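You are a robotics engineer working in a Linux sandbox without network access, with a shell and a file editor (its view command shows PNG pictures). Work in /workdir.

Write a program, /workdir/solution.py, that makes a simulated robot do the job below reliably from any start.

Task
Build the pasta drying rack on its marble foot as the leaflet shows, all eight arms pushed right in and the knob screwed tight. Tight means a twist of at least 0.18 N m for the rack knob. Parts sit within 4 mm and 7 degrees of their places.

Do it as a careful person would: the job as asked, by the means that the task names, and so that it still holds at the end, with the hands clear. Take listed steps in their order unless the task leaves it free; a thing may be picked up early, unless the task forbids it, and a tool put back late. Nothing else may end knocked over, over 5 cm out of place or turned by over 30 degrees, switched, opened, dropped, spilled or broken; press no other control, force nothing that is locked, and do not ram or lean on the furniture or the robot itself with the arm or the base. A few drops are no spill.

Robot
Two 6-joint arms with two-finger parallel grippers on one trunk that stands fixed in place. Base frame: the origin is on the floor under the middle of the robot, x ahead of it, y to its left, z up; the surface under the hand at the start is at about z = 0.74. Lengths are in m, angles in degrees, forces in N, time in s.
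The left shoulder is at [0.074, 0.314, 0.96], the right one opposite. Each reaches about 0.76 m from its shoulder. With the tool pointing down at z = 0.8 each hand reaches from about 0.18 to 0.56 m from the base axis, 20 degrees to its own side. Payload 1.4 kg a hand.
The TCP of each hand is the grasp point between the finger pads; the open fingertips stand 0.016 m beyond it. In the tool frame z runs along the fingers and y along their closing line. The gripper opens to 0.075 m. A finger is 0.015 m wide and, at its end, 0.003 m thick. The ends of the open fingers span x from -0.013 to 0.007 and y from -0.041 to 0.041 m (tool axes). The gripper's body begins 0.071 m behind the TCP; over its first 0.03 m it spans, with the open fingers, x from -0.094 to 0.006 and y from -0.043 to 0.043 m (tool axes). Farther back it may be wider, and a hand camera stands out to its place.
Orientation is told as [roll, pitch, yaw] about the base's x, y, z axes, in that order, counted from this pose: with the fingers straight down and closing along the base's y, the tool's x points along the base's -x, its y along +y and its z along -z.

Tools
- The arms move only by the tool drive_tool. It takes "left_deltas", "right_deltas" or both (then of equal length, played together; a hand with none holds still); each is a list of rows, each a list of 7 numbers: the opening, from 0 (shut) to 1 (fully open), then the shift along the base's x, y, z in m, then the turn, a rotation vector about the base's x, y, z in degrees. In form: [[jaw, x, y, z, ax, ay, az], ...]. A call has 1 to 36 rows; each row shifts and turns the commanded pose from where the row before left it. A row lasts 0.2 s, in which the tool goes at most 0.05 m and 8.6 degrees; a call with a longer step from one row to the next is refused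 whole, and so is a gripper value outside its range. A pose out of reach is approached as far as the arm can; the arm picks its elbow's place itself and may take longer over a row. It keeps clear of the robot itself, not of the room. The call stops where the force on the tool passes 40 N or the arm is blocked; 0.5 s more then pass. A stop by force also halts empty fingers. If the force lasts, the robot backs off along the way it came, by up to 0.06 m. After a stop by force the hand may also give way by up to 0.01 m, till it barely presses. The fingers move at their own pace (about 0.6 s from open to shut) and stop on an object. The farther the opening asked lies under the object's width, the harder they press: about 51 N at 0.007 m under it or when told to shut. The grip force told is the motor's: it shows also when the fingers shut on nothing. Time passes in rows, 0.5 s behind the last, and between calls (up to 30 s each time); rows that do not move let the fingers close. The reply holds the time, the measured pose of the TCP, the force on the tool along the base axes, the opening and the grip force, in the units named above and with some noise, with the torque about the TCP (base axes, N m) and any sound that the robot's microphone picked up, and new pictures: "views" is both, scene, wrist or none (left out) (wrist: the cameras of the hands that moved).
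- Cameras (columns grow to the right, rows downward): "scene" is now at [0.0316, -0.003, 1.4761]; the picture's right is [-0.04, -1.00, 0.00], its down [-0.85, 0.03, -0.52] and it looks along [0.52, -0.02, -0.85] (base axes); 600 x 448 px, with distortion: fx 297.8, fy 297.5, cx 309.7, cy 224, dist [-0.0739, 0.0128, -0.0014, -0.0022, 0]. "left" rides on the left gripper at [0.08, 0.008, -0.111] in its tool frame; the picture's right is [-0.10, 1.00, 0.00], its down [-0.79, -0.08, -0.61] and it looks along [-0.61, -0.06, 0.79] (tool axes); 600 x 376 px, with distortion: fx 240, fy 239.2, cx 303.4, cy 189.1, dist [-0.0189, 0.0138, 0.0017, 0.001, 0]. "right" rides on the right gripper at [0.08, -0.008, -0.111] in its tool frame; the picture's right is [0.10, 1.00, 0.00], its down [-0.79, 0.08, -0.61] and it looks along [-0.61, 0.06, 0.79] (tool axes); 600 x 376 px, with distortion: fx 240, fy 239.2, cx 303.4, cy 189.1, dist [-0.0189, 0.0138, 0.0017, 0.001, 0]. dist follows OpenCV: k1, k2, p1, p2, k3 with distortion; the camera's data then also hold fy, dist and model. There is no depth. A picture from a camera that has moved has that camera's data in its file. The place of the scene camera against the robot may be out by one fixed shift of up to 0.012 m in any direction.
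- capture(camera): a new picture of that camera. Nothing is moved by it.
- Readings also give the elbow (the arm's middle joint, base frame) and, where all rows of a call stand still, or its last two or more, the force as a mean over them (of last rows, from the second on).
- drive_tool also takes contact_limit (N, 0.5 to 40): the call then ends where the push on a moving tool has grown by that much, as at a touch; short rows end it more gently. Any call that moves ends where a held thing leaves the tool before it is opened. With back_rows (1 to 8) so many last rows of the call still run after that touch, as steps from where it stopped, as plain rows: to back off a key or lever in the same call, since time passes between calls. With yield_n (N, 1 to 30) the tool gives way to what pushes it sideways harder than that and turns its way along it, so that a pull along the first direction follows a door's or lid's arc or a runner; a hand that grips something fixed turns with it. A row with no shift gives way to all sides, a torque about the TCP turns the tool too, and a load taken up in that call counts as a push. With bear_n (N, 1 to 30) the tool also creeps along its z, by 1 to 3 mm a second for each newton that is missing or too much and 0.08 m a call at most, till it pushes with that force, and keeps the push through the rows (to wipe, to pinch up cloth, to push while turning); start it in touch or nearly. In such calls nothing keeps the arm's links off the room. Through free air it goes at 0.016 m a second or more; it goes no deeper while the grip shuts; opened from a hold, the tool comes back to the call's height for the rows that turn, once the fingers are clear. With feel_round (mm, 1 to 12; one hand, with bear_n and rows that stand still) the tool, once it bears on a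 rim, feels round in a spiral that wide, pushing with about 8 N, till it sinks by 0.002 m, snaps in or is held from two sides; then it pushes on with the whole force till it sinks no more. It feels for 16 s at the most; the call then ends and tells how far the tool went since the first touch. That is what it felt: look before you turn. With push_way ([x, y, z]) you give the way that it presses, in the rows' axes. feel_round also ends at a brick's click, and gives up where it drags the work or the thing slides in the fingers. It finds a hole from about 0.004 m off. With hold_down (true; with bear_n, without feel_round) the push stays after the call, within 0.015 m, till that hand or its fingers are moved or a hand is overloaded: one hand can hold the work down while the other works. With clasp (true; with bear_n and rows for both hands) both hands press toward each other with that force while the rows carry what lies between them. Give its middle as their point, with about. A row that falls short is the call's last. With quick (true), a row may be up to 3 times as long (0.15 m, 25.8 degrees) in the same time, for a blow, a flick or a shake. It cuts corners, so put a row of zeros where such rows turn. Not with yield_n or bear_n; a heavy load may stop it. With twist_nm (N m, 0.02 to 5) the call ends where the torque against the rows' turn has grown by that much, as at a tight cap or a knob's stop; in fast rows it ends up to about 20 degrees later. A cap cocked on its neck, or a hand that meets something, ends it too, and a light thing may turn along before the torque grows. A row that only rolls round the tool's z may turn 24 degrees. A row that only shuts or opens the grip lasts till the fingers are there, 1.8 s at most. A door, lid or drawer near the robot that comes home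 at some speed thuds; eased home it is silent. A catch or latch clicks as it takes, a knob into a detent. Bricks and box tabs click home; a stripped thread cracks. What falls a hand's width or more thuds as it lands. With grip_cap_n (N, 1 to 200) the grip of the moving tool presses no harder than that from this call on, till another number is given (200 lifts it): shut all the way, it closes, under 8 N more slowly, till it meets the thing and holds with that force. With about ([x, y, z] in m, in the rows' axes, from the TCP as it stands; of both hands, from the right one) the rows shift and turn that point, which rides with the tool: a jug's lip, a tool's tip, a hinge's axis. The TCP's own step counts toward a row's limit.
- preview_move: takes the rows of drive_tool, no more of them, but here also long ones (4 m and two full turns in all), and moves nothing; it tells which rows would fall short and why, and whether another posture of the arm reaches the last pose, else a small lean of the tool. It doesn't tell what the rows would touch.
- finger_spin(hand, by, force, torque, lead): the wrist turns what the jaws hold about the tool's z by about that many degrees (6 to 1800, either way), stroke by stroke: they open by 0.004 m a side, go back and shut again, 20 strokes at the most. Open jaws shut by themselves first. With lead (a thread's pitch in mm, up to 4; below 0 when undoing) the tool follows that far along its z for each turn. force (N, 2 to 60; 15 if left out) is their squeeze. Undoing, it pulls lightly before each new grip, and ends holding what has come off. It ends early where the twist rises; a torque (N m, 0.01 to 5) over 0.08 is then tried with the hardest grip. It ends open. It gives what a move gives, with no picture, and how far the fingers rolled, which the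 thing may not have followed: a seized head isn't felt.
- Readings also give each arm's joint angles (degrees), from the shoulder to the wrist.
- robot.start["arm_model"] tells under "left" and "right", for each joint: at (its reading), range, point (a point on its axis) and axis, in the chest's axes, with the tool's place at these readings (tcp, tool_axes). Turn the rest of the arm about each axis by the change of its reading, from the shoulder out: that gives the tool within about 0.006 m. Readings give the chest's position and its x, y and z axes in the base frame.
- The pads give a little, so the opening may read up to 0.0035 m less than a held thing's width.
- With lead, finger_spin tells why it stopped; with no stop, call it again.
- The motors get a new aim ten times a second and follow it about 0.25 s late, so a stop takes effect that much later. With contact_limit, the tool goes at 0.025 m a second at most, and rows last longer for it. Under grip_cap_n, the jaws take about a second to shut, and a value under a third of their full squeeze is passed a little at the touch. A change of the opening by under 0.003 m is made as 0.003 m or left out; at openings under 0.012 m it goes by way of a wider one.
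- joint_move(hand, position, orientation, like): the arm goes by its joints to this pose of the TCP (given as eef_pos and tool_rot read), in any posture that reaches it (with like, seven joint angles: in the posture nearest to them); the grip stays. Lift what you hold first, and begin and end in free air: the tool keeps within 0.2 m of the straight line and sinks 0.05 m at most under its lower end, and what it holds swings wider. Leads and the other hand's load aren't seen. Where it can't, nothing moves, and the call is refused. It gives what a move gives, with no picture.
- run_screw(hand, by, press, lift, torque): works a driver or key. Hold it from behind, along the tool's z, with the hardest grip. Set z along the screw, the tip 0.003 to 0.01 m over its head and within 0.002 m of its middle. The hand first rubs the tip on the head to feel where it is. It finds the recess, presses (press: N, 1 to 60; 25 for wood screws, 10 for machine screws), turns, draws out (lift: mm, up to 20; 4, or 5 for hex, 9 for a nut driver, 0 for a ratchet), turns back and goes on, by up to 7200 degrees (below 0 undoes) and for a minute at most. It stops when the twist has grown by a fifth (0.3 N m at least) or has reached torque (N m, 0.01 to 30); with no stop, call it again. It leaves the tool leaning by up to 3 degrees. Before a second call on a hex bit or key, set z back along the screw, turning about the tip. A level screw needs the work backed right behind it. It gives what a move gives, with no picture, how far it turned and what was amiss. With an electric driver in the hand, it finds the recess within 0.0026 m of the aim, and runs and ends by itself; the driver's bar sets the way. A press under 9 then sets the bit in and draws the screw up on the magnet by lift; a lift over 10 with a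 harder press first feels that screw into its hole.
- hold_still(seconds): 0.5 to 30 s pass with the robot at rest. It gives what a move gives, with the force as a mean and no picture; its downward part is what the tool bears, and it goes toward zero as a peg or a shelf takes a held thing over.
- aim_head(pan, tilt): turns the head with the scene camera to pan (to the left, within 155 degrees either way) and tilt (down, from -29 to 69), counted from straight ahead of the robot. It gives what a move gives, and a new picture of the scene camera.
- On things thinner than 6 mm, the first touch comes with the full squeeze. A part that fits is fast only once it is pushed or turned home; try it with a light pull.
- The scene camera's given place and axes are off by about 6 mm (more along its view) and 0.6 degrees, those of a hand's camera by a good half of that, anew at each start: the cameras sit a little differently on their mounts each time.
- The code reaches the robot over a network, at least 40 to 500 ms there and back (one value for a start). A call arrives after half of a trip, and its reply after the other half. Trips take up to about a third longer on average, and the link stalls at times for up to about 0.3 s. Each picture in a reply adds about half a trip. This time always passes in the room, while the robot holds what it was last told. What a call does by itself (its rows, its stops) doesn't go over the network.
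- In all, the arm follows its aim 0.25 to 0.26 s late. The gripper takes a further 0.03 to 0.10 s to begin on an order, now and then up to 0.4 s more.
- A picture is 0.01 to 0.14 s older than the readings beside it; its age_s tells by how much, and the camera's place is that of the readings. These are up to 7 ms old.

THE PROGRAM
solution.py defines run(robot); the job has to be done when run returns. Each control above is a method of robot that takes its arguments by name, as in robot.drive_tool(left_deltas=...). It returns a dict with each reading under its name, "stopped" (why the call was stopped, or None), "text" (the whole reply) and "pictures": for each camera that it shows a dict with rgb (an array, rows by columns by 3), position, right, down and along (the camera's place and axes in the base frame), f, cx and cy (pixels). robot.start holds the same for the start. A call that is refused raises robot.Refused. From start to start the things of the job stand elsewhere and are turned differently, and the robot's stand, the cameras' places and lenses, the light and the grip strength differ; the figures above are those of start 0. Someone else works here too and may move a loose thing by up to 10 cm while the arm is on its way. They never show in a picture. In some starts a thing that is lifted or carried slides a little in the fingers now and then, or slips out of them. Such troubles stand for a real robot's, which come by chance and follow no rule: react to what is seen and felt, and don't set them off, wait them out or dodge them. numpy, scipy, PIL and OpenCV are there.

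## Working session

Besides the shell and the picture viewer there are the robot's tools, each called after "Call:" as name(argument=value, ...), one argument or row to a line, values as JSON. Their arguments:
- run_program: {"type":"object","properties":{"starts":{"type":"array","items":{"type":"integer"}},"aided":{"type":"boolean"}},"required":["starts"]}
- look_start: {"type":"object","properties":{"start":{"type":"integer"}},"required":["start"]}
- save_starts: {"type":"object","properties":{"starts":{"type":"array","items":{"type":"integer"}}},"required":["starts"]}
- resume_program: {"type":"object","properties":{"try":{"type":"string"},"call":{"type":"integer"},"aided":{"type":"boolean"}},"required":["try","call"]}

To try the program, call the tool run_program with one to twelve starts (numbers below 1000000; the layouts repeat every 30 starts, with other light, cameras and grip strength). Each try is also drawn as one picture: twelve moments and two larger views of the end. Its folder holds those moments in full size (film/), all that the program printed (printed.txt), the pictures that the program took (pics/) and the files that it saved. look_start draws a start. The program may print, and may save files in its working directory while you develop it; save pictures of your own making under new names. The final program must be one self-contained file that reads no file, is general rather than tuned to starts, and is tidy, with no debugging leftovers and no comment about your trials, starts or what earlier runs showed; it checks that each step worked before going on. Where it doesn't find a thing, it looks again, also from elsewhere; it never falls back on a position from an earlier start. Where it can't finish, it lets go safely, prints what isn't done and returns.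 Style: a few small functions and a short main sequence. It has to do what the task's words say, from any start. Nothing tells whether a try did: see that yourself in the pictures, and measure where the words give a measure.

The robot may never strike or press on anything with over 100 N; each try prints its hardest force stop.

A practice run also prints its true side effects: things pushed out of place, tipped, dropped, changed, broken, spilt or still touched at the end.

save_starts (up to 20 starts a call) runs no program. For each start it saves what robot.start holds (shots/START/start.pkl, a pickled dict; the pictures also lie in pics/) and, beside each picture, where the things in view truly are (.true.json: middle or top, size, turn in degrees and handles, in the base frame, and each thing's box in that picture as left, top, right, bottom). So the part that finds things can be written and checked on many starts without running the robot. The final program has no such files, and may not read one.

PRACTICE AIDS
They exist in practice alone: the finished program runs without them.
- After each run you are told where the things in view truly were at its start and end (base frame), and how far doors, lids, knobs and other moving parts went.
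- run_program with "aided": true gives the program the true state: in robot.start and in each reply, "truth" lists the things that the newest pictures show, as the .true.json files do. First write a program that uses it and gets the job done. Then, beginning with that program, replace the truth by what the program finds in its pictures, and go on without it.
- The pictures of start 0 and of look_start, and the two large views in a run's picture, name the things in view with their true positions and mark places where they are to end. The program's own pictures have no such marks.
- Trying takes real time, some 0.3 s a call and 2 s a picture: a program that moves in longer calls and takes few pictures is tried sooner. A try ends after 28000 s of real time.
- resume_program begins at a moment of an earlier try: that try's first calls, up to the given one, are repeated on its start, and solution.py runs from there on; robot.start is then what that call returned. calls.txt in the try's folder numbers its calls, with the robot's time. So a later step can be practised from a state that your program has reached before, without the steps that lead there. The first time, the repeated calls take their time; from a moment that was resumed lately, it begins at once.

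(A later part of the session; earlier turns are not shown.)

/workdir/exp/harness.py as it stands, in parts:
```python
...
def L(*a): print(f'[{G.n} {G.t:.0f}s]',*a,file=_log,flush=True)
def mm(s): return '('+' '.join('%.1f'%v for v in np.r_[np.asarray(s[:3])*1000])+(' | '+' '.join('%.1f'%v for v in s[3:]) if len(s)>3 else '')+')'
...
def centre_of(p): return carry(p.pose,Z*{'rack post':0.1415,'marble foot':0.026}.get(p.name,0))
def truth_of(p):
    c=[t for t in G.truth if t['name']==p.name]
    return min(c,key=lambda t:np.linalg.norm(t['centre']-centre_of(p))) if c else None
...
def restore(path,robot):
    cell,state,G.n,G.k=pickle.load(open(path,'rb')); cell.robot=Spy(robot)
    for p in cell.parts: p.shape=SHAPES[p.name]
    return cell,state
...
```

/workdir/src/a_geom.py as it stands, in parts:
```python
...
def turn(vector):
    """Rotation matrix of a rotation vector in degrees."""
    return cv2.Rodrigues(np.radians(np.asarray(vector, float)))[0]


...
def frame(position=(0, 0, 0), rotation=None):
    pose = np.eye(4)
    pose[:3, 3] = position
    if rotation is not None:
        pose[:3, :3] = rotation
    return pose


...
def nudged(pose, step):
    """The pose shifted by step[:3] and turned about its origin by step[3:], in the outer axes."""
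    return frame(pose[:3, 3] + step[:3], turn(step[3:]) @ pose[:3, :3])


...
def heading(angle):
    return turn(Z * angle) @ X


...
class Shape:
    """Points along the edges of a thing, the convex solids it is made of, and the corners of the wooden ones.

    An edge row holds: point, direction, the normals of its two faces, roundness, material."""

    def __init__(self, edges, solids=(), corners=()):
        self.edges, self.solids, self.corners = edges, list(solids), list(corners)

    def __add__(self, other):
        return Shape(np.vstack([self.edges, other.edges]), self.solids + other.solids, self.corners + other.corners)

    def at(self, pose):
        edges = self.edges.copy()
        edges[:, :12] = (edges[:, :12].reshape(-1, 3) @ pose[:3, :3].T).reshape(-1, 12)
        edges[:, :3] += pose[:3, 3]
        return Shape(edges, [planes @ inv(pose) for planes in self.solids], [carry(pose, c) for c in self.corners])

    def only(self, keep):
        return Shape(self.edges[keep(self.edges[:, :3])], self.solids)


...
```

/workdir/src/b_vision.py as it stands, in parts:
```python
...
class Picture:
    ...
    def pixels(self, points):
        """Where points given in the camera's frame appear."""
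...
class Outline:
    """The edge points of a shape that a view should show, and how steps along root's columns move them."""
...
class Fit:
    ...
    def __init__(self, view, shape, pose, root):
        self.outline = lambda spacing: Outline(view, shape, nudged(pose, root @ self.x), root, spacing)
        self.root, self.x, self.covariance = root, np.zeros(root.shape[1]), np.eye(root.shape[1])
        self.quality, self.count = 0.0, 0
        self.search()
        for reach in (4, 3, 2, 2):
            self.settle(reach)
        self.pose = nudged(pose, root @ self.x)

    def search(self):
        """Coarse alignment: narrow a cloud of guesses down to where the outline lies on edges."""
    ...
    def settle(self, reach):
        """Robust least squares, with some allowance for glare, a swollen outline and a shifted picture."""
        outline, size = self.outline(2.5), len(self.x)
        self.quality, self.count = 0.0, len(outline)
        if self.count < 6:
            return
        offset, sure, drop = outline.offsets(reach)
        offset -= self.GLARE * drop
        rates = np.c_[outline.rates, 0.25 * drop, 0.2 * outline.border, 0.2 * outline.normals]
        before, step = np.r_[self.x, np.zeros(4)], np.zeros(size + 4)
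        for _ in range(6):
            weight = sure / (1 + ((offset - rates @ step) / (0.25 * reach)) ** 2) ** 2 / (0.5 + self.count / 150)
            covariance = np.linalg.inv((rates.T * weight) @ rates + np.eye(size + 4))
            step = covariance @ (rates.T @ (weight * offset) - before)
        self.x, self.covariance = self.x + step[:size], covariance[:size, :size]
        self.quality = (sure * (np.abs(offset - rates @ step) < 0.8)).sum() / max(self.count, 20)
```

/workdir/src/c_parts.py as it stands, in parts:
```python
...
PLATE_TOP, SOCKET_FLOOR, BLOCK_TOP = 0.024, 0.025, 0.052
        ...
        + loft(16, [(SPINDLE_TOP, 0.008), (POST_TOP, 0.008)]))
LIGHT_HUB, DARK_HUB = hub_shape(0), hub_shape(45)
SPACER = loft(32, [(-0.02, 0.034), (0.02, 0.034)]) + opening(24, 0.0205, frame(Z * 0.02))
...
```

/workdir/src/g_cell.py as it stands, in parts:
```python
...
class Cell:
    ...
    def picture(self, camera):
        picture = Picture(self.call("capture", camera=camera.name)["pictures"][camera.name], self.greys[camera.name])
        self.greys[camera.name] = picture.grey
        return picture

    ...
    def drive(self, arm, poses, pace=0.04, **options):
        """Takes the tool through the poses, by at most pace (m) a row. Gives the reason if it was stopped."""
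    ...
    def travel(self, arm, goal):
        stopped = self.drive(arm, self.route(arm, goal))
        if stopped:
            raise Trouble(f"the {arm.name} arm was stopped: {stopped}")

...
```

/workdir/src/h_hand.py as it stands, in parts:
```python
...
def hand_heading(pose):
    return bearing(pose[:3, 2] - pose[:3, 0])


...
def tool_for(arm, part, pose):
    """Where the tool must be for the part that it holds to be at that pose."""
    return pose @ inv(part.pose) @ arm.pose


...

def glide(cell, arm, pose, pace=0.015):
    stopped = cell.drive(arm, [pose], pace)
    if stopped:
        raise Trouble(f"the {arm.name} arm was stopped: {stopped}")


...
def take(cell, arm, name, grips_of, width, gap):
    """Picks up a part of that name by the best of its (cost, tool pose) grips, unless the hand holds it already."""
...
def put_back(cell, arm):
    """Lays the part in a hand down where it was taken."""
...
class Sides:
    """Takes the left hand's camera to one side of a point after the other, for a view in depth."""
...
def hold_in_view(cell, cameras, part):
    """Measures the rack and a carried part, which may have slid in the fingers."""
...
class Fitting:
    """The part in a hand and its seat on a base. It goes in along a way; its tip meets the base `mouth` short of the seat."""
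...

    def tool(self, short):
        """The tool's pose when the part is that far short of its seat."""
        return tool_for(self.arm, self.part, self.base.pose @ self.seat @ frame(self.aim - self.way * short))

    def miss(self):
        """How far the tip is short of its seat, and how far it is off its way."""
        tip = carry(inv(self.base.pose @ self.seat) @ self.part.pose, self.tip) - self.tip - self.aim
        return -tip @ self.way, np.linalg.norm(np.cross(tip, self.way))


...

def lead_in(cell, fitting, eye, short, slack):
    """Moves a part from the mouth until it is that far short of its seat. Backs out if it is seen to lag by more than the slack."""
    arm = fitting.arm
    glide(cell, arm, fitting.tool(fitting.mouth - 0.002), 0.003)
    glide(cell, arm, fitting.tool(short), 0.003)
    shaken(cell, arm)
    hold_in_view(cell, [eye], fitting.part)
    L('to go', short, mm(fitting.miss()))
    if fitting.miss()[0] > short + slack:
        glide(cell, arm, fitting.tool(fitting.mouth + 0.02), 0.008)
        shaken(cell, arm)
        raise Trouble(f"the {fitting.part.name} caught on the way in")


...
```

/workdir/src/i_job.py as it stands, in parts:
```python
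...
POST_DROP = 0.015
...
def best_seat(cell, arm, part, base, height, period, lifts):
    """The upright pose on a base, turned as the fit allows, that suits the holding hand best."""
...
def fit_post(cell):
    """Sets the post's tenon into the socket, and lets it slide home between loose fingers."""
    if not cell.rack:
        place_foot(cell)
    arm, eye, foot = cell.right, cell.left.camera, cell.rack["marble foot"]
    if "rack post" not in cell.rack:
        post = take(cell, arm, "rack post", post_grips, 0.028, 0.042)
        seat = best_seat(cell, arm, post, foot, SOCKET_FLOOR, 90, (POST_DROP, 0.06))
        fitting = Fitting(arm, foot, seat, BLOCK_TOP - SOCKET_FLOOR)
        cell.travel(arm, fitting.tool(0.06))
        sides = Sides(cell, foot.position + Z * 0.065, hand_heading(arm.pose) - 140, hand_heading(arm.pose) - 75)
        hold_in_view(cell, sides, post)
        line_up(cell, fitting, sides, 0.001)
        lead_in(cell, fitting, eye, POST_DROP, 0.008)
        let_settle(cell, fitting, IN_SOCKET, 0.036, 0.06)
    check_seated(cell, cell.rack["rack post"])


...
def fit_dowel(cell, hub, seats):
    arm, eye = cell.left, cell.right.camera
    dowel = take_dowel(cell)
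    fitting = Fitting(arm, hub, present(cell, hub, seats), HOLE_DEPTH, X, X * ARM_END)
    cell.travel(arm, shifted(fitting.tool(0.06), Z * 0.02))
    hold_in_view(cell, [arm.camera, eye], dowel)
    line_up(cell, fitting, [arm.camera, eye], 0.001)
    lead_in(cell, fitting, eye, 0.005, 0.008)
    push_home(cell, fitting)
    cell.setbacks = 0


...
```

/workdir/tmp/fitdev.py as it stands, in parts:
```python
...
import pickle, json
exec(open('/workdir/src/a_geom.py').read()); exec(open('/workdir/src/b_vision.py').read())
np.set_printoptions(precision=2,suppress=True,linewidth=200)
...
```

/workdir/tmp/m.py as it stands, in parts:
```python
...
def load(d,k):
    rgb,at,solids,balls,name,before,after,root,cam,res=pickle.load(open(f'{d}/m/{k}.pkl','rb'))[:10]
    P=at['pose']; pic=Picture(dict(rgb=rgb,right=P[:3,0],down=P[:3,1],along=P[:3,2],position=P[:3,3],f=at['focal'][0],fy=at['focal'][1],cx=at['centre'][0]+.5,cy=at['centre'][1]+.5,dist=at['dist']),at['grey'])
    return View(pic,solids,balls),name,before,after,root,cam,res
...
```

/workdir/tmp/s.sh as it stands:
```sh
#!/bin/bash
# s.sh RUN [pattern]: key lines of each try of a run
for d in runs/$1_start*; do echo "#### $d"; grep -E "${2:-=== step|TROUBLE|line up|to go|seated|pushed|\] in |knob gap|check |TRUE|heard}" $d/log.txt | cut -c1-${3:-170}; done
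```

```bash
cd /workdir; uptime; free -m; ls -la --time-style=full-iso runs/031_start*/log.txt runs/031_start*/cp_0.pkl; ps aux --sort=-%cpu | head -8 | cut -c1-200; tail -n 8 runs/031_start229/log.txt | cut -c1-200
```

```text
 05:04:35 up 12:57,  0 users,  load average: 0.60, 0.22, 0.74
               total        used        free      shared  buff/cache   available
Mem:            3984         376        2852          13         994        3608
Swap:              0           0           0
-rw-r--r-- 1 agent agent 1015888 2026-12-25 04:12:59.312550118 +0000 runs/031_start137/cp_0.pkl
-rw-r--r-- 1 agent agent  314668 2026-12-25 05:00:53.616380892 +0000 runs/031_start137/log.txt
-rw-r--r-- 1 agent agent 1015888 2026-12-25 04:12:47.125481811 +0000 runs/031_start148/cp_0.pkl
-rw-r--r-- 1 agent agent   32301 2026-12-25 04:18:59.876274866 +0000 runs/031_start148/log.txt
-rw-r--r-- 1 agent agent 1015888 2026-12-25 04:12:45.910014812 +0000 runs/031_start214/cp_0.pkl
-rw-r--r-- 1 agent agent   31488 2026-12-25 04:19:00.620274898 +0000 runs/031_start214/log.txt
-rw-r--r-- 1 agent agent 1015879 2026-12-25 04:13:21.401233497 +0000 runs/031_start219/cp_0.pkl
-rw-r--r-- 1 agent agent   28600 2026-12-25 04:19:00.684274901 +0000 runs/031_start219/log.txt
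-rw-r--r-- 1 agent agent 1015888 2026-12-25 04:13:18.006659069 +0000 runs/031_start221/cp_0.pkl
-rw-r--r-- 1 agent agent   46622 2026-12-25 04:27:21.376296019 +0000 runs/031_start221/log.txt
-rw-r--r-- 1 agent agent 1015888 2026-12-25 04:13:19.908795870 +0000 runs/031_start228/cp_0.pkl
-rw-r--r-- 1 agent agent  259419 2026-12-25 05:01:46.940383141 +0000 runs/031_start228/log.txt
-rw-r--r-- 1 agent agent 1015879 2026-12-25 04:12:42.872258965 +0000 runs/031_start229/cp_0.pkl
-rw-r--r-- 1 agent agent   20497 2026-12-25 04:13:34.936261161 +0000 runs/031_start229/log.txt
-rw-r--r-- 1 agent agent 1015888 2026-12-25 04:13:16.914146668 +0000 runs/031_start238/cp_0.pkl
-rw-r--r-- 1 agent agent   29363 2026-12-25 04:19:00.720274902 +0000 runs/031_start238/log.txt
USER       PID %CPU %MEM    VSZ   RSS TTY      STAT START   TIME COMMAND
root         1  0.3  0.3  66736 14208 ?        S<Ll Dec24   2:30 /process_api --firecracker-init --addr 0.0.0.0:2024 --max-ws-buffer-size 32768 --block-local-connections --log-vsock-port 5002 --contro
root        51  0.3  0.0      0     0 ?        S    Dec24   2:25 [kswapd0]
root     13574  0.2  0.0      0     0 ?        I    04:25   0:06 [kdamond.0]
root     16806  0.0  0.0      0     0 ?        I    04:30   0:01 [kworker/1:0-cgroup_pidlist_destroy]
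root     31686  0.0  0.0      0     0 ?        I    04:51   0:00 [kworker/0:0-virtio_vsock]
root       353  0.0  0.0      0     0 ?        I<   Dec24   0:10 [kworker/1:1H-kblockd]
[53 148s]     R 23r (67.0 17.7 -116.2 | -4.2 29.8 -10.9) -> (477.9 -202.9 856.8) F[-7.74, -1.52, -0.46] T[0.0, 0.02, 0.02] gap 0.0418    
[54 148s] #103 right sees rack post: True q0.93 n194 |x|2.0 step (-0.8 -1.6 -4.4 | 0.0 0.1 -0.0) est-true (14.5 -1.7 0.7) yaw -90.0 tilt 90
[55 150s]     R 6r (-3.4 -1.0 -45.2 | 0.3 0.2 -0.4) -> (473.6 -204.4 811.7) F[-0.39, 0.02, 1.92] T[0.0, -0.02, 0.02] gap 0.0418    
[56 150s] #104 right sees rack post: True q0.93 n183 |x|1.0 step (0.1 -0.2 -1.7 | 0.1 -0.0 -0.0) est-true (14.4 -1.8 0.6) yaw -90.0 tilt 90
[57 152s]     R 5r (-1.7 0.4 -37.9 | 0.4 -0.3 -0.1) -> (472.7 -204.3 774.1) F[-0.53, -0.36, 1.8] T[-0.04, -0.02, 0.0] gap 0.0418    
[58 153s]     R 3r (-0.9 0.4 -3.0 | -0.0 -0.2 0.1) -> (471.5 -204.5 770.1) F[4.16, 1.1, -0.31] T[-0.04, 0.02, 0.01] gap 0.0418    
[59 154s]     R 1r (0.0 0.0 0.0 | 0.0 0.0 0.0) -> (471.2 -203.5 770.2) F[3.44, 1.03, 0.95] T[-0.02, 0.21, 0.03] gap 0.0273    
[60 157s]     R 9r (2.5 -0.3 69.6 | -0.0 0.0 0.0) -> (475.4 -203.6 839.0) F[-0.22, -0.23, -2.45] T[0.0, 0.0, -0.03] gap 0.0273    
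```

```bash
cd /workdir && for d in runs/030_start146 runs/030_start139 runs/031_start137 runs/031_start228; do echo $d; for k in 0 1 2 3 4 5 6 7 8 9 10 11; do [ -f $d/cp_$k.pkl ] && echo -n "$k:$(stat -c %y $d/cp_$k.pkl | cut -c12-19)[$(grep "=== checkpoint $k " $d/log.txt | cut -d']' -f1 | cut -c2-)] "; done; echo; ls $d/pics | grep -c png; du -sh $d | cut -f1; done; df -h /workdir | tail -1; nproc; bash tmp/s.sh 031 "=== step|TROUBLE|side |knob gap|TRUE|heard|to go 0.015" 150 | head -120
```

```text
runs/030_start146
0:03:21:35[35 124s] 1:03:22:14[49 153s] 2:03:24:24[121 263s] 3:03:25:33[152 324s] 4:03:31:28[333 624s] 5:03:32:28[363 680s] 6:03:33:28[393 733s] 7:03:42:06[715 1173s] 8:03:42:57[746 1224s] 9:03:43:53[776 1272s] 10:03:51:26[881 1582s] 11:03:51:35[884 1598s] 
329
1.1G
runs/030_start139
0:03:21:34[35 124s] 1:03:22:14[50 156s] 2:03:23:23[82 220s] 3:03:26:07[162 351s] 4:03:32:27[336 692s] 5:03:34:00[382 770s] 6:03:35:28[428 846s] 7:03:45:49[776 1424s] 8:03:47:46[851 1536s] 9:03:49:03[889 1601s] 10:03:56:58[990 1914s] 11:03:57:14[994 1934s] 
372
1.2G
runs/031_start137
0:04:12:59[35 122s] 1:04:16:08[49 148s] 2:04:30:50[188 511s] 3:04:32:47[235 592s] 4:04:45:41[563 1106s] 5:04:47:19[601 1170s] 6:04:48:53[639 1235s] 7:04:59:33[977 1758s] 8:05:00:31[1007 1813s] 
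405
1.3G
runs/031_start228
0:04:13:19[33 107s] 1:04:16:30[48 136s] 2:04:30:27[170 480s] 3:04:31:51[201 547s] 4:04:39:51[404 897s] 5:04:41:19[443 966s] 6:04:42:43[473 1019s] 7:04:51:56[696 1392s] 8:04:52:49[726 1442s] 9:04:54:07[764 1500s] 10:05:00:41[866 1802s] 
308
971M
/dev/vda        252G   10G   72G  13% /
2
#### runs/031_start137
[0 0s] === step 0 finding the parts
[35 122s] === step 1 placing the foot
[49 148s] === step 2 the post
[64 193s] side -54 -55
[66 200s] side -119 -89
[70 206s] side -119 -90
[72 214s] side -54 -55
[76 219s] side -54 -54
[78 227s] side -119 -89
[82 232s] side -119 -89
[84 240s] side -54 -55
[88 246s] side -54 -55
[90 253s] side -119 -89
[94 258s] side -119 -89
[96 266s] side -54 -55
[100 271s] side -54 -54
[102 279s] side -119 -89
[106 283s] to go 0.015 (25.5 1.3)
[107 286s] TROUBLE Trouble('the rack post caught on the way in') ['fit_post', 'lead_in']
[110 300s] side -54 -55
[112 338s] side -119 -89
[116 343s] side -119 -89
[118 351s] side -54 -54
[122 360s] side -54 -54
[124 366s] side -119 -89
[128 372s] to go 0.015 (26.0 1.4)
[129 375s] TROUBLE Trouble('the rack post caught on the way in') ['fit_post', 'lead_in']
[130 377s] TROUBLE OutOfReach('the right arm has no way to reach there') ['fit_post', 'best_seat', 'cheapest']
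[147 416s] TROUBLE OutOfReach('the right arm has no way to reach there') ['fit_post', 'best_seat', 'cheapest']
[147 416s] TROUBLE OutOfReach('the right arm has no way to reach there') ['fit_post', 'best_seat', 'cheapest']
[147 416s] TROUBLE OutOfReach('the right arm has no way to reach there') ['fit_post', 'best_seat', 'cheapest']
[165 466s] side -54 -55
[167 471s] side -119 -89
[171 477s] side -119 -89
[173 485s] side -54 -40
[177 491s] side -54 -54
[179 500s] side -119 -104
[183 505s] to go 0.015 (13.3 1.4)
[188 511s] === step 3 the light hub
[235 592s] === step 4 the lower arms
[335 762s] TROUBLE Trouble('the rack arm caught on the way in') ['fit_arms', 'fit_dowel', 'lead_in']
[361 796s] TROUBLE Trouble('the rack arm caught on the way in') ['fit_arms', 'fit_dowel', 'lead_in']
[387 830s] TROUBLE Trouble('the rack arm caught on the way in') ['fit_arms', 'fit_dowel', 'lead_in']
[525 1061s] TROUBLE Trouble('the rack arm caught on the way in') ['fit_arms', 'fit_dowel', 'lead_in']
[563 1106s] === step 5 the spacer
[601 1170s] === step 6 the dark hub
[639 1235s] === step 7 the upper arms
[679 1291s] TROUBLE Trouble('the rack arm could not be lined up') ['fit_arms', 'fit_dowel', 'line_up']
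[715 1338s] TROUBLE Trouble('the left arm was stopped: out of reach') ['fit_arms', 'fit_dowel', 'push_home', 'glide']
[772 1428s] TROUBLE Trouble('the rack arm caught on the way in') ['fit_arms', 'fit_dowel', 'lead_in']
[798 1475s] TROUBLE Trouble('the left arm was stopped: out of reach') ['fit_arms', 'fit_dowel', 'line_up', 'glide']
[809 1490s] TROUBLE Trouble('the left arm was stopped: out of reach') ['fit_arms', 'fit_dowel', 'line_up', 'glide']
[820 1506s] TROUBLE Trouble('the left arm was stopped: out of reach') ['fit_arms', 'fit_dowel', 'line_up', 'glide']
[924 1673s] TROUBLE Trouble('the left arm was stopped: out of reach') ['fit_arms', 'fit_dowel', 'push_home', 'glide']
[977 1758s] === step 8 the washer
[1007 1813s] === step 9 the knob
[1009 1820s] TROUBLE OutOfReach('no free way for the right arm') ['set_knob', 'bring_over_post', 'take', 'close_in', 'travel', 'route']
    L('=== step',i,title); persist(cell,step,*a); checkpoint(str(i),cell)
#### runs/031_start148
[0 0s] === step 0 finding the parts
[33 107s] === step 1 placing the foot
[48 133s] === step 2 the post
[63 174s] side -44 -44
[66 184s] side -109 -94
[70 188s] side -109 -94
[72 197s] side -44 -44
[76 202s] side -44 -44
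[78 210s] side -109 -93
[82 214s] to go 0.015 (25.4 1.3)
[83 217s] TROUBLE Trouble('the rack post caught on the way in') ['fit_post', 'lead_in']
[86 229s] side -44 -44
[89 241s] side -109 -108
[93 248s] side -109 -94
[95 256s] side -44 -44
[99 263s] side -44 -44
[101 270s] side -109 -93
[105 274s] to go 0.015 (14.8 0.2)
[110 280s] === step 3 the light hub
#### runs/031_start214
[0 0s] === step 0 finding the parts
[33 105s] === step 1 placing the foot
[48 129s] === step 2 the post
[62 169s] side -38 -38
[64 177s] side -103 -103
[68 182s] side -103 -103
[70 189s] side -38 -38
[74 194s] side -38 -38
[76 201s] side -103 -103
[80 206s] side -103 -103
[82 214s] side -38 -39
[86 219s] side -38 -38
[88 226s] side -103 -103
[92 232s] side -103 -103
[94 239s] side -38 -38
[98 244s] side -38 -38
[100 251s] side -103 -103
[104 256s] to go 0.015 (25.8 1.9)
[105 258s] TROUBLE Trouble('the rack post caught on the way in') ['fit_post', 'lead_in']
[108 269s] side -38 -39
[110 277s] side -103 -102
[114 282s] side -103 -103
[116 289s] side -38 -53
#### runs/031_start219
[0 0s] === step 0 finding the parts
[34 111s] === step 1 placing the foot
[49 143s] === step 2 the post
[63 184s] side -44 -44
[65 192s] side -109 -94
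[69 197s] side -109 -94
[71 206s] side -44 -44
[75 212s] side -44 -44
[77 221s] side -109 -94
[81 226s] side -109 -94
[83 235s] side -44 -44
[87 240s] side -44 -44
[89 249s] side -109 -94
[93 254s] side -109 -94
[95 263s] side -44 -44
[99 268s] side -44 -44
```

```bash
cd /workdir && head -5 runs/031_start228/calls.txt | cut -c1-200; python3 - <<'E'
import pickle,re,numpy as np
for d in ('runs/031_start228','runs/030_start146'):
    f=open(d+'/raw.pkl','rb'); R=[]
    while True:
        try: R.append(pickle.load(f))
        except EOFError: break
    rows=sum(len(k.get('left_deltas',k.get('right_deltas',[]))) for n,name,k,o in R)
    print(d,'calls',len(R),'rows',rows,'row time',rows*0.2,'+',len(R)*0.5,'total',R[-1][3]['time'])
    # time beyond rows for calls directly following another drive
    ex=[(b[3]['time']-a[3]['time']-0.5-0.2*len(b[2].get('left_deltas',b[2].get('right_deltas',[]))),b[0]-a[0]-1,len(b[2].get('left_deltas',b[2].get('right_deltas',[])))) for a,b in zip(R,R[1:])]
    ex=np.array(ex)
    for p in (0,1,2,3):
        for lo,hi in ((0,8),(8,99)):
            e=ex[(ex[:,1]==p)&(ex[:,2]>=lo)&(ex[:,2]<hi)]
            if len(e): print(' pics',p,'rows',lo,'n',len(e),'median extra %.2f sum %.0f'%(np.median(e[:,0]),e[:,0].sum()))
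E
bash tmp/s.sh 031 "TROUBLE|to go 0.015" 150 | grep -A30 "start22[18]" | head -50; tail -n 12 runs/031_start228/log.txt | cut -c1-200
```

```text
1 3.0 s drive_tool
2 7.1 s drive_tool
3 8.3 s aim_head
4 20.8 s drive_tool
5 22.3 s drive_tool
runs/031_start228 calls 588 rows 5391 row time 1078.2 + 294.0 total 1897.1
 pics 0 rows 0 n 256 median extra 0.40 sum 135
 pics 0 rows 8 n 101 median extra 0.40 sum 70
 pics 1 rows 0 n 83 median extra 1.00 sum 90
 pics 1 rows 8 n 73 median extra 1.30 sum 96
 pics 2 rows 0 n 60 median extra 1.70 sum 106
 pics 2 rows 8 n 14 median extra 1.80 sum 27
runs/030_start146 calls 560 rows 4473 row time 894.6 + 280.0 total 1598.3
 pics 0 rows 0 n 246 median extra 0.40 sum 111
 pics 0 rows 8 n 87 median extra 0.30 sum 30
 pics 1 rows 0 n 77 median extra 0.90 sum 70
 pics 1 rows 8 n 52 median extra 1.10 sum 58
 pics 2 rows 0 n 83 median extra 1.60 sum 132
 pics 2 rows 8 n 14 median extra 1.60 sum 24
#### runs/031_start221
[105 306s] to go 0.015 (14.7 2.2)
[113 328s] TROUBLE OutOfReach('the right arm has no way to reach there') ['slip_on', 'bring_over_post', 'take', 'cheapest']
[115 332s] TROUBLE OutOfReach('the right arm has no way to reach there') ['slip_on', 'bring_over_post', 'take', 'cheapest']
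[117 336s] TROUBLE OutOfReach('the right arm has no way to reach there') ['slip_on', 'bring_over_post', 'take', 'cheapest']
[119 339s] TROUBLE OutOfReach('the right arm has no way to reach there') ['slip_on', 'bring_over_post', 'take', 'cheapest']
[121 343s] TROUBLE OutOfReach('the right arm has no way to reach there') ['slip_on', 'bring_over_post', 'take', 'cheapest']
[123 348s] TROUBLE OutOfReach('the right arm has no way to reach there') ['slip_on', 'bring_over_post', 'take', 'cheapest']
[125 353s] TROUBLE OutOfReach('the right arm has no way to reach there') ['slip_on', 'bring_over_post', 'take', 'cheapest']
#### runs/031_start228
[112 334s] to go 0.015 (26.0 1.9)
[113 337s] TROUBLE Trouble('the rack post caught on the way in') ['fit_post', 'lead_in']
[165 474s] to go 0.015 (19.8 1.8)
[658 1348s] TROUBLE Trouble('the rack arm caught on the way in') ['fit_arms', 'fit_dowel', 'lead_in']
[872 1829s] TROUBLE Lost('the light hub is not where it was') ['check_arms', 'fit_arms', 'push_again', 'present', 'confirm']
[877 1849s] TROUBLE Lost('the light hub is not where it was') ['check_arms', 'fit_arms', 'push_again', 'present', 'confirm']
[882 1868s] TROUBLE Lost('the light hub is not where it was') ['check_arms', 'fit_arms', 'push_again', 'present', 'confirm']
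#### runs/031_start229
#### runs/031_start238
[93 253s] to go 0.015 (16.5 0.7)
           ~~~~~~~~~~~~^^
    nap()
    ~~~^^
       ~~~~~~~~~~~~~^^^^^^^^^^^^^^^^^^^^
  File "solution.py", line 1746, in _alarm
    def _alarm(*a): raise Watchdog()
                    ^^^^^^^^^^^^^^^^
<run_path>.Watchdog
```

```bash
cd /workdir && python3 - <<'E'
def sub(f,a,b):
    s=open(f).read(); assert s.count(a)==1,(f,a,s.count(a)); open(f,'w').write(s.replace(a,b))
b='src/b_vision.py'
sub(b,'''        self.outline = lambda spacing: Outline(view, shape, nudged(pose, root @ self.x), root, spacing)
        self.root, self.x, self.covariance = root, np.zeros(root.shape[1]), np.eye(root.shape[1])
        self.quality, self.count = 0.0, 0
        self.search()
        for reach in (4, 3, 2, 2):
            self.settle(reach)
        self.pose = nudged(pose, root @ self.x)
''','''        self.view, self.shape, self.expected, self.root = view, shape, pose, root
        self.x, self.covariance, self.quality, self.count = np.zeros(6), np.eye(6), 0.0, 0
        self.search()
        for reach in (4, 3, 2, 2):
            self.settle(reach)

    @property
    def pose(self):
        return nudged(self.expected, self.root @ self.x)

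    def outline(self, spacing):
        return Outline(self.view, self.shape, self.pose, self.root, spacing)
''')
E
timeout 400 python3 tmp/mem.py; grep -n "" runs/031_start137/log.txt | sed -n '/\[100 /,/\[107 /p' | cut -c1-200; grep -n "" runs/031_start137/log.txt | sed -n '/\[179 /,/\[188 /p' | cut -c1-200
```

```text
base 85
138 127 124 130 140 141 137 134 137 130 peak 160
224:[100 271s]     L 3r (1.9 0.8 -0.4 | -0.3 0.5 0.1) -> (421.1 -59.8 861.3) F[-1.87, 0.6, -1.18] T[-0.01, -0.04, 0.0] gap 0.075    
225:[100 271s] side -54 -54
226:[101 271s] #126 left sees marble foot: True q0.54 n262 |x|0.8 step (-0.1 0.4 -0.3 | 0.0 -0.1 0.0) est-true (2.5 -8.9 -0.1) yaw -69.0 tilt 0
227:[101 271s] #127 left sees rack post: True q0.88 n180 |x|1.1 step (2.3 0.9 -0.4 | 0.0 -0.1 0.1) est-true (3.2 -5.9 0.8) yaw -69.0 tilt 0
228:[102 279s]     L 28r (76.6 0.8 38.8 | 21.8 14.7 -30.8) -> (497.8 -58.6 900.2) F[-1.78, 0.92, -0.45] T[0.01, -0.02, -0.02] gap 0.075    
229:[102 279s] side -119 -89
230:[103 279s] #128 left sees marble foot: True q0.85 n301 |x|0.3 step (-0.1 0.0 -0.2 | 0.1 -0.0 -0.1) est-true (2.4 -8.9 -0.1) yaw -69.0 tilt 0
231:[103 279s] #129 left sees rack post: True q0.78 n143 |x|2.1 step (-1.3 0.4 0.5 | 0.1 -0.1 -0.0) est-true (2.2 -5.7 0.9) yaw -69.0 tilt 0
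232:[103 279s] line up (29.4 1.5) (-0.9 -1.1 0.6 | -0.0 0.1 0.0)
233:[104 281s]     R 4r (-0.9 -1.1 -4.4 | -0.1 0.1 0.0) -> (489.0 -157.6 918.0) F[-0.09, 0.35, 2.97] T[-0.01, 0.09, -0.05] gap 0.0275    
234:[105 283s]     R 6r (-1.0 -0.6 -11.5 | -0.2 0.4 0.1) -> (489.3 -157.4 915.2) F[-3.49, 0.03, 6.1] T[-0.14, 0.36, -0.1] gap 0.0274    
235:[106 283s] #130 left sees marble foot: True q0.83 n297 |x|0.4 step (0.4 -0.0 -0.1 | 0.0 0.0 0.0) est-true (2.8 -8.9 -0.1) yaw -69.0 tilt 0
236:[106 283s] #131 left sees rack post: True q0.88 n141 |x|1.2 step (-4.5 -1.3 1.6 | -0.9 2.2 0.0) est-true (3.2 -7.5 0.9) yaw -69.0 tilt 0
237:[106 283s] to go 0.015 (25.5 1.3)
238:[107 286s]     R 5r (-1.4 -1.4 21.4 | 0.1 -0.3 -0.5) -> (485.6 -160.8 924.3) F[0.52, 0.4, -4.36] T[0.05, -0.03, 0.05] gap 0.0274    
369:[179 500s]     L 36r (117.2 10.0 -39.7 | -7.6 12.1 -47.3) -> (531.8 -38.4 858.9) F[-8.71, 1.48, 0.73] T[0.0, -0.01, 0.03] gap 0.075    
370:[179 500s] side -119 -104
371:[180 500s] #192 left sees marble foot: True q0.67 n316 |x|0.7 step (-0.9 -0.2 0.2 | -0.2 -0.1 -0.1) est-true (1.8 -8.6 0.0) yaw -69.0 tilt 0
372:[180 500s] #193 left sees rack post: True q0.78 n187 |x|0.8 step (-0.3 0.3 -0.2 | -0.1 -0.1 0.0) est-true (2.0 -7.5 0.8) yaw -69.0 tilt 1
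373:[180 500s] line up (29.3 0.4) (-0.7 -0.2 0.6 | 0.3 -0.4 0.1)
374:[181 503s]     R 4r (-0.8 -0.3 -4.3 | 0.3 -0.4 0.1) -> (488.4 -154.9 918.8) F[0.2, -0.55, 1.73] T[-0.06, 0.05, 0.0] gap 0.0275    
375:[182 505s]     R 7r (1.1 -1.0 -12.2 | -0.1 0.3 -0.1) -> (489.0 -155.0 905.1) F[0.37, -0.25, 0.88] T[-0.03, 0.05, 0.01] gap 0.0275    
376:[183 505s] #194 left sees marble foot: True q0.63 n298 |x|0.3 step (0.2 -0.1 0.0 | -0.1 0.0 0.1) est-true (1.9 -8.7 0.0) yaw -69.0 tilt 0
377:[183 505s] #195 left sees rack post: True q0.89 n169 |x|0.3 step (0.9 0.3 -0.2 | 0.0 -0.1 -0.0) est-true (2.1 -5.9 -0.2) yaw -69.0 tilt 0
378:[183 505s] to go 0.015 (13.3 1.4)
379:[184 507s]     R 1r (0.0 0.0 0.0 | 0.0 0.0 0.0) -> (490.1 -154.6 906.8) F[-1.41, -0.27, 1.81] T[-0.06, 0.11, -0.01] gap 0.0365    
380:[185 508s]     R 1r (0.0 0.0 0.0 | 0.0 0.0 0.0) -> (489.8 -155.0 907.3) F[1.16, 0.33, -0.4] T[-0.04, 0.07, -0.02] gap 0.0605    
381:[186 511s]     R 7r (-51.2 -20.3 30.2 | -0.1 -0.1 0.0) -> (439.6 -176.3 939.6) F[2.5, 1.49, -2.64] T[-0.01, -0.04, -0.01] gap 0.0605    
382:[187 511s] #196 left sees marble foot: True q0.68 n303 |x|0.4 step (-0.0 -0.2 -0.1 | -0.1 -0.0 0.0) est-true (1.9 -8.7 -0.0) yaw -69.0 tilt 0
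383:[187 511s] #197 left sees rack post: True q0.91 n175 |x|0.6 step (0.2 0.0 0.7 | -0.1 -0.3 0.1) est-true (1.6 -8.1 1.2) yaw -69.0 tilt 0
384:[188 511s] #198 right sees marble foot: None q0.00 n0 |x|0.0 step (0.0 0.0 0.0 | 0.0 0.0 0.0) est-true (1.9 -8.7 -0.0) yaw -69.0 tilt 0
```

```bash
cd /workdir && python3 - <<'E'
def sub(f,a,b):
    s=open(f).read(); assert s.count(a)==1,(f,a,s.count(a)); open(f,'w').write(s.replace(a,b))
b='src/b_vision.py'; h='src/h_hand.py'; i='src/i_job.py'
sub(b,'''        """Robust least squares, with some allowance for glare, a swollen outline and a shifted picture."""
''','''        """Robust least squares, with some allowance for glare, a swollen outline, a shifted picture and a wrong size."""
''')
sub(b,'''        rates = np.c_[outline.rates, 0.25 * drop, 0.2 * outline.border, 0.2 * outline.normals]
        before, step = np.r_[self.x, np.zeros(4)], np.zeros(size + 4)
''','''        growth = ((outline.pixels - outline.pixels.mean(0)) * outline.normals).sum(1)
        rates = np.c_[outline.rates, 0.25 * drop, 0.2 * outline.border, 0.2 * outline.normals,
                      self.shape.size_doubt * growth]
        before, step = np.r_[self.x, np.zeros(5)], np.zeros(11)
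''')
sub(b,'np.eye(size + 4))','np.eye(11))')
sub(b,'outline, size = self.outline(2.5), len(self.x)','outline = self.outline(2.5)')
sub(b,'self.x + step[:size], covariance[:size, :size]','self.x + step[:6], covariance[:6, :6]')
sub('src/a_geom.py','''roundness, material."""
''','''roundness, material."""

    size_doubt = 0.004
''')
sub('src/c_parts.py','LIGHT_HUB, DARK_HUB =','POST.size_doubt = 0.02\nLIGHT_HUB, DARK_HUB =')
sub(h,'''    def tool(self, short):
        """The tool's pose when the part is that far short of its seat."""
        return tool_for(self.arm, self.part, self.base.pose @ self.seat @ frame(self.aim - self.way * short))
''','''    def tool(self, short, aside=0):
        """The tool's pose when the part is that far short of its seat."""
        return tool_for(self.arm, self.part, self.base.pose @ self.seat @ frame(self.aim + aside - self.way * short))
''')
sub(h,'''def lead_in(cell, fitting, eye, short, slack):
    """Moves a part from the mouth until it is that far short of its seat. Backs out if it is seen to lag by more than the slack."""
    arm = fitting.arm
    glide(cell, arm, fitting.tool(fitting.mouth - 0.002), 0.003)
    glide(cell, arm, fitting.tool(short), 0.003)
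''','''def lead_in(cell, fitting, eye, short, slack, sway=0.0):
    """Moves a part from the mouth until it is that far short of its seat, swaying in a growing spiral so that it doesn't
    jam. Backs out if it is seen to lag by more than the slack."""
    arm = fitting.arm
    glide(cell, arm, fitting.tool(fitting.mouth - 0.002), 0.003)
    spiral = [fitting.tool(short + (1 - share) * (fitting.mouth - 0.002 - short), turn(fitting.way * 1080 * share) @ Y * sway * share)
              for share in np.linspace(0, 1, 25 if sway else 1)[1:]]
    glide(cell, arm, *spiral, fitting.tool(short), pace=0.003)
''')
s=open(h).read()+'\0'+open(i).read()
import re
s=s.replace('''def glide(cell, arm, pose, pace=0.015):
    stopped = cell.drive(arm, [pose], pace)''','''def glide(cell, arm, *poses, pace=0.015):
    stopped = cell.drive(arm, poses, pace)''')
s,n=re.subn(r'(glide\(.*), (0\.0\d+)\)\n',lambda m:m[0] if m[1].count('(')-m[1].count(')')!=1 else f'{m[1]}, pace={m[2]})\n',s)
a,b=s.split('\0'); open(h,'w').write(a); open(i,'w').write(b)
sub(i,'lead_in(cell, fitting, eye, POST_DROP, 0.008)','lead_in(cell, fitting, eye, POST_DROP, 0.006, sway=0.0035)')
sub(i,'lead_in(cell, fitting, eye, 0.005, 0.008)','lead_in(cell, fitting, eye, 0.005, 0.008, sway=0.0025)')
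E
grep -n "glide(" src/*.py | cut -c1-190
cat > exp/post2.py <<'E'
LIMIT=1500
def main(robot):
    import glob
    x=robot.start['right_eef_pos']
    cell,_=restore(SRC,robot)
    arm,eye,foot=cell.right,cell.left.camera,cell.rack['marble foot']
    post=take(cell,arm,'rack post',post_grips,0.028,0.042)
    seat=best_seat(cell,arm,post,foot,SOCKET_FLOOR,90,(POST_DROP,0.06))
    f=Fitting(arm,foot,seat,BLOCK_TOP-SOCKET_FLOOR)
    cell.travel(arm,f.tool(0.06))
    sides=Sides(cell,foot.position+Z*0.065,hand_heading(arm.pose)-140,hand_heading(arm.pose)-75)
    hold_in_view(cell,sides,post)
    def ts(): return round(1000*(truth_of(post)['centre'][2]-0.9065),1)
    def rel(): return mm((centre_of(post)-truth_of(post)['centre'])-(centre_of(foot)-truth_of(foot)['centre']))
    for far,left in ((0,0),(1.5,0),(-1.5,0),(0,1.5),(0,-1.5),(1.5,1.5),(2.5,0),(0,-2.5),(0,2.5)):
        f.aim=np.zeros(3)
        glide(cell,arm,f.tool(f.mouth+0.019)); glide(cell,arm,f.tool(f.mouth+0.010)); hold_in_view(cell,sides,post)
        h=hand_heading(arm.pose); f.aim=(foot.pose@seat)[:3,:3].T@(far*heading(h)+left*heading(h+90))/1000
        glide(cell,arm,f.tool(f.mouth+0.006)); glide(cell,arm,f.tool(f.mouth+0.003))
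        r=rel(); m=mm(f.miss())
        try: lead_in(cell,f,eye,POST_DROP,0.1,sway=0.0035)
        except Trouble as t: L('TROUBLE',t)
        L('TRIAL',far,left,'rel',r,'miss',m,'true short',ts(),'tilt',truth_of(post)['tilt'],G.reply.get('right_contact_force'))
    glide(cell,arm,f.tool(f.mouth+0.019)); put_back(cell,arm)
SRC='/workdir/runs/031_start137/cp_1.pkl'
E
python3 build.py exp/harness.py exp/post2.py; grep -n "checkpoint 1 " runs/031_start137/log.txt
```

```text
src/h_hand.py:51:def glide(cell, arm, *poses, pace=0.015):
src/h_hand.py:63:        glide(cell, arm, nudged(arm.pose, share * miss))
src/h_hand.py:113:        glide(cell, arm, behind(part.pose @ grip, distance))
src/h_hand.py:146:    glide(cell, arm, shifted(arm.taken_at, Z * 0.001), pace=0.008)
src/h_hand.py:148:    glide(cell, arm, behind(arm.pose, 0.06))
src/h_hand.py:199:            glide(cell, arm, fitting.tool(fitting.mouth + ahead))
src/h_hand.py:213:    glide(cell, arm, fitting.tool(fitting.mouth - 0.002), pace=0.003)
src/h_hand.py:216:    glide(cell, arm, *spiral, fitting.tool(short), pace=0.003)
src/h_hand.py:221:        glide(cell, arm, fitting.tool(fitting.mouth + 0.02), pace=0.008)
src/h_hand.py:241:    glide(cell, arm, shifted(arm.pose, up * Z - back * heading(hand_heading(arm.pose))))
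src/i_job.py:57:    glide(cell, arm, shifted(swung(arm.pose, foot.position, angle), (cell.site - foot.position) * [1, 1, 0]), pace=0.012)
src/i_job.py:264:    glide(cell, arm, behind(arm.pose, 0.05))
src/i_job.py:299:    glide(cell, arm, fitting.tool(-0.008), pace=0.003)
src/i_job.py:303:    glide(cell, arm, behind(arm.pose, 0.06))
132:[49 148s] === checkpoint 1 call 49
```

Call:
resume_program(
  try="031_start137",
  call=49,
  aided=true,
)

```text
start 137: the program ran to its end; ended at 418 s after 123 calls; force stops 0; side effects: none; picture: runs/032_start137/film.png
truly, at the start (base frame, m): marble foot middle [0.486, -0.157, 0.766], turned -55.0 degrees; rack post middle [0.5, -0.405, 0.772], turned -90.0 degrees; light hub middle [0.625, -0.56, 0.763], turned 50.0 degrees; rack arm middle [0.387, 0.131, 0.764], turned -92.0 degrees; rack arm middle [0.423, 0.129, 0.764], turned -92.0 degrees; rack arm middle [0.463, 0.128, 0.764], turned -92.0 degrees; rack arm middle [0.501, 0.126, 0.764], turned -92.0 degrees; dark hub middle [0.366, -0.571, 0.763], turned 82.0 degrees; rack arm middle [0.539, 0.124, 0.764], turned -92.0 degrees; rack arm middle [0.577, 0.123, 0.764], turned -92.0 degrees; rack arm middle [0.615, 0.121, 0.764], turned -92.0 degrees; rack arm middle [0.653, 0.12, 0.764], turned -92.0 degrees; wooden spacer middle [0.52, -0.475, 0.768], turned -142.0 degrees; wooden washer middle [0.46, -0.54, 0.76], turned 90.0 degrees; rack knob middle [0.381, -0.335, 0.755], turned 57.0 degrees; hub board middle [0.5, -0.48, 0.753], turned -90.0 degrees
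truly, at the end (base frame, m): marble foot middle [0.501, -0.159, 0.766], turned -69.0 degrees; rack post middle [0.5, -0.407, 0.776], turned -92.0 degrees; light hub middle [0.625, -0.56, 0.763], turned 50.0 degrees; rack arm middle [0.387, 0.131, 0.764], turned -92.0 degrees; rack arm middle [0.423, 0.129, 0.764], turned -92.0 degrees; dark hub middle [0.366, -0.571, 0.763], turned 82.0 degrees; rack arm middle [0.577, 0.123, 0.764], turned -92.0 degrees; rack arm middle [0.615, 0.121, 0.764], turned -92.0 degrees; rack arm middle [0.653, 0.12, 0.764], turned -92.0 degrees; wooden spacer middle [0.52, -0.475, 0.768], turned -142.0 degrees; wooden washer middle [0.46, -0.54, 0.76], turned 90.0 degrees; rack knob middle [0.381, -0.335, 0.755], turned 57.0 degrees; hub board middle [0.5, -0.48, 0.753], turned -90.0 degrees; arm board middle [0.519, 0.125, 0.751], turned -92.0 degrees
```

```bash
cd /workdir; grep -E "TRIAL|TROUBLE|to go| R [0-9][0-9]r" runs/032_start137/log.txt | cut -c1-190; tail -n 9 runs/032_start137/log.txt | cut -c1-200
```

```text
[50 152s]     R 14r (-95.1 -227.3 114.8 | -0.1 -0.3 -31.0) -> (410.9 -383.9 973.8) F[3.62, -1.16, 1.48] T[-0.01, -0.02, 0.01] gap 0.0749    
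[52 159s]     R 27r (67.3 -24.0 -126.6 | 3.3 34.9 13.3) -> (478.7 -404.9 848.0) F[-8.64, 1.84, -0.53] T[0.03, -0.03, -0.04] gap 0.0419    
[61 177s]     R 36r (43.1 231.9 119.0 | -1.7 -87.0 28.7) -> (510.5 -180.6 948.0) F[3.0, 0.4, -1.8] T[-0.02, 0.07, -0.04] gap 0.0275    
[77 218s]     R 29r (-0.7 -0.2 -12.6 | -0.1 0.3 0.1) -> (494.0 -156.5 918.1) F[-4.29, -0.62, 4.88] T[-0.08, 0.18, -0.08] gap 0.0275    
[78 218s] to go 0.015 (28.0 8.5)
[78 218s] TRIAL 0 0 rel (-1.8 0.4 -7.7) miss (29.8 0.5) true short 27.5 tilt 2 None
[88 241s]     R 28r (-0.4 0.4 -12.1 | -0.0 0.5 -0.1) -> (496.2 -157.0 918.3) F[-4.13, -0.4, 4.9] T[-0.09, 0.15, -0.09] gap 0.0275    
[89 241s] to go 0.015 (27.7 10.1)
[89 241s] TRIAL 1.5 0 rel (1.4 2.3 -3.2) miss (31.3 0.4) true short 27.5 tilt 3 None
[99 264s]     R 28r (0.3 0.6 -10.6 | -0.1 0.1 -0.1) -> (489.4 -157.2 906.7) F[-2.84, 0.04, -1.33] T[0.06, -0.04, -0.04] gap 0.0274    
[100 264s] to go 0.015 (14.5 2.0)
[100 264s] TRIAL -1.5 0 rel (-0.5 2.9 -5.7) miss (29.8 0.3) true short 14.5 tilt 1 None
[110 285s]     R 28r (-0.8 0.1 -11.6 | -0.2 0.0 0.1) -> (490.6 -154.0 909.2) F[-2.51, -0.1, -0.69] T[-0.02, -0.1, -0.06] gap 0.0274    
[111 285s] to go 0.015 (17.1 0.7)
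[111 285s] TRIAL 0 1.5 rel (-2.3 1.3 -8.5) miss (29.0 1.3) true short 16.5 tilt 0 None
[121 309s]     R 28r (0.0 -1.4 -11.4 | 0.1 0.1 -0.2) -> (492.7 -156.4 914.6) F[-0.68, 1.61, -0.61] T[0.15, -0.25, -0.07] gap 0.0274    
[122 309s] to go 0.015 (23.8 0.5)
[122 309s] TRIAL 0 -1.5 rel (1.4 1.2 -6.7) miss (29.8 0.6) true short 23.5 tilt 2 None
[132 331s]     R 28r (0.8 -0.7 -9.7 | 0.1 -0.2 -0.1) -> (489.9 -155.0 905.0) F[-1.4, 0.12, 1.38] T[-0.02, -0.02, -0.03] gap 0.0274    
[133 331s] to go 0.015 (13.4 2.0)
[133 331s] TRIAL 1.5 1.5 rel (2.6 5.1 -5.5) miss (30.0 0.5) true short 13.5 tilt 0 None
[143 354s]     R 29r (-1.1 0.1 -12.2 | -0.2 0.5 -0.0) -> (493.6 -154.2 918.2) F[0.27, 0.84, 2.25] T[0.01, 0.02, -0.07] gap 0.0274    
[144 354s] to go 0.015 (27.6 8.1)
[144 354s] TRIAL 2.5 0 rel (1.2 1.4 -7.6) miss (29.9 0.6) true short 26.5 tilt 3 None
[154 378s]     R 29r (-1.0 0.6 -12.5 | -0.4 0.8 -0.3) -> (493.4 -158.0 918.1) F[-4.2, -0.32, 4.61] T[-0.05, 0.08, -0.09] gap 0.0274    
[155 378s] to go 0.015 (27.4 8.3)
[155 378s] TRIAL 0 -2.5 rel (0.3 -1.0 -4.5) miss (30.0 0.5) true short 27.5 tilt 2 None
[165 400s]     R 28r (-0.9 -0.2 -11.1 | -0.1 0.4 0.2) -> (489.2 -153.8 908.3) F[-1.01, 0.1, -1.62] T[-0.01, -0.1, -0.06] gap 0.0274    
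[166 400s] to go 0.015 (17.1 0.7)
[166 400s] TRIAL 0 2.5 rel (-1.4 4.8 -6.8) miss (28.7 0.7) true short 16.5 tilt 1 None
[168 410s]     R 36r (40.8 -278.8 -66.7 | -9.6 65.8 -32.4) -> (530.5 -429.7 874.0) F[3.6, -0.5, -0.5] T[0.03, 0.05, -0.06] gap 0.0274    
[166 400s] #159 left sees rack post: True q0.89 n159 |x|0.3 step (-0.5 -0.3 0.5 | -0.2 0.5 0.0) est-true (1.7 -6.2 0.5) yaw -69.0 tilt 1
[166 400s] to go 0.015 (17.1 0.7)
[166 400s] TRIAL 0 2.5 rel (-1.4 4.8 -6.8) miss (28.7 0.7) true short 16.5 tilt 1 None
[167 402s]     R 4r (-0.8 -0.2 28.9 | 0.3 -0.4 0.3) -> (489.2 -153.4 932.2) F[1.48, 1.0, -4.27] T[-0.03, 0.01, -0.05] gap 0.0274    
[168 410s]     R 36r (40.8 -278.8 -66.7 | -9.6 65.8 -32.4) -> (530.5 -429.7 874.0) F[3.6, -0.5, -0.5] T[0.03, 0.05, -0.06] gap 0.0274    
[169 413s]     R 8r (-65.7 24.2 -58.5 | 8.2 24.9 -0.9) -> (466.7 -408.5 813.7) F[-7.39, 1.6, -0.65] T[-0.03, 0.0, 0.02] gap 0.0274    
[170 415s]     R 8r (-2.2 0.1 -45.5 | -0.1 1.2 -0.1) -> (463.5 -406.6 774.4) F[-4.15, 0.61, 7.18] T[0.08, -0.27, -0.03] gap 0.0274    
[171 416s]     R 1r (0.0 0.0 0.0 | 0.0 0.0 0.0) -> (462.8 -406.5 771.3) F[-3.99, 0.48, 2.98] T[0.04, 0.0, 0.03] gap 0.0444    
[172 418s]     R 6r (9.7 -0.7 59.1 | 0.0 0.0 0.0) -> (471.8 -407.0 827.7) F[-3.98, 0.42, -1.09] T[-0.01, -0.06, -0.02] gap 0.0444    
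```

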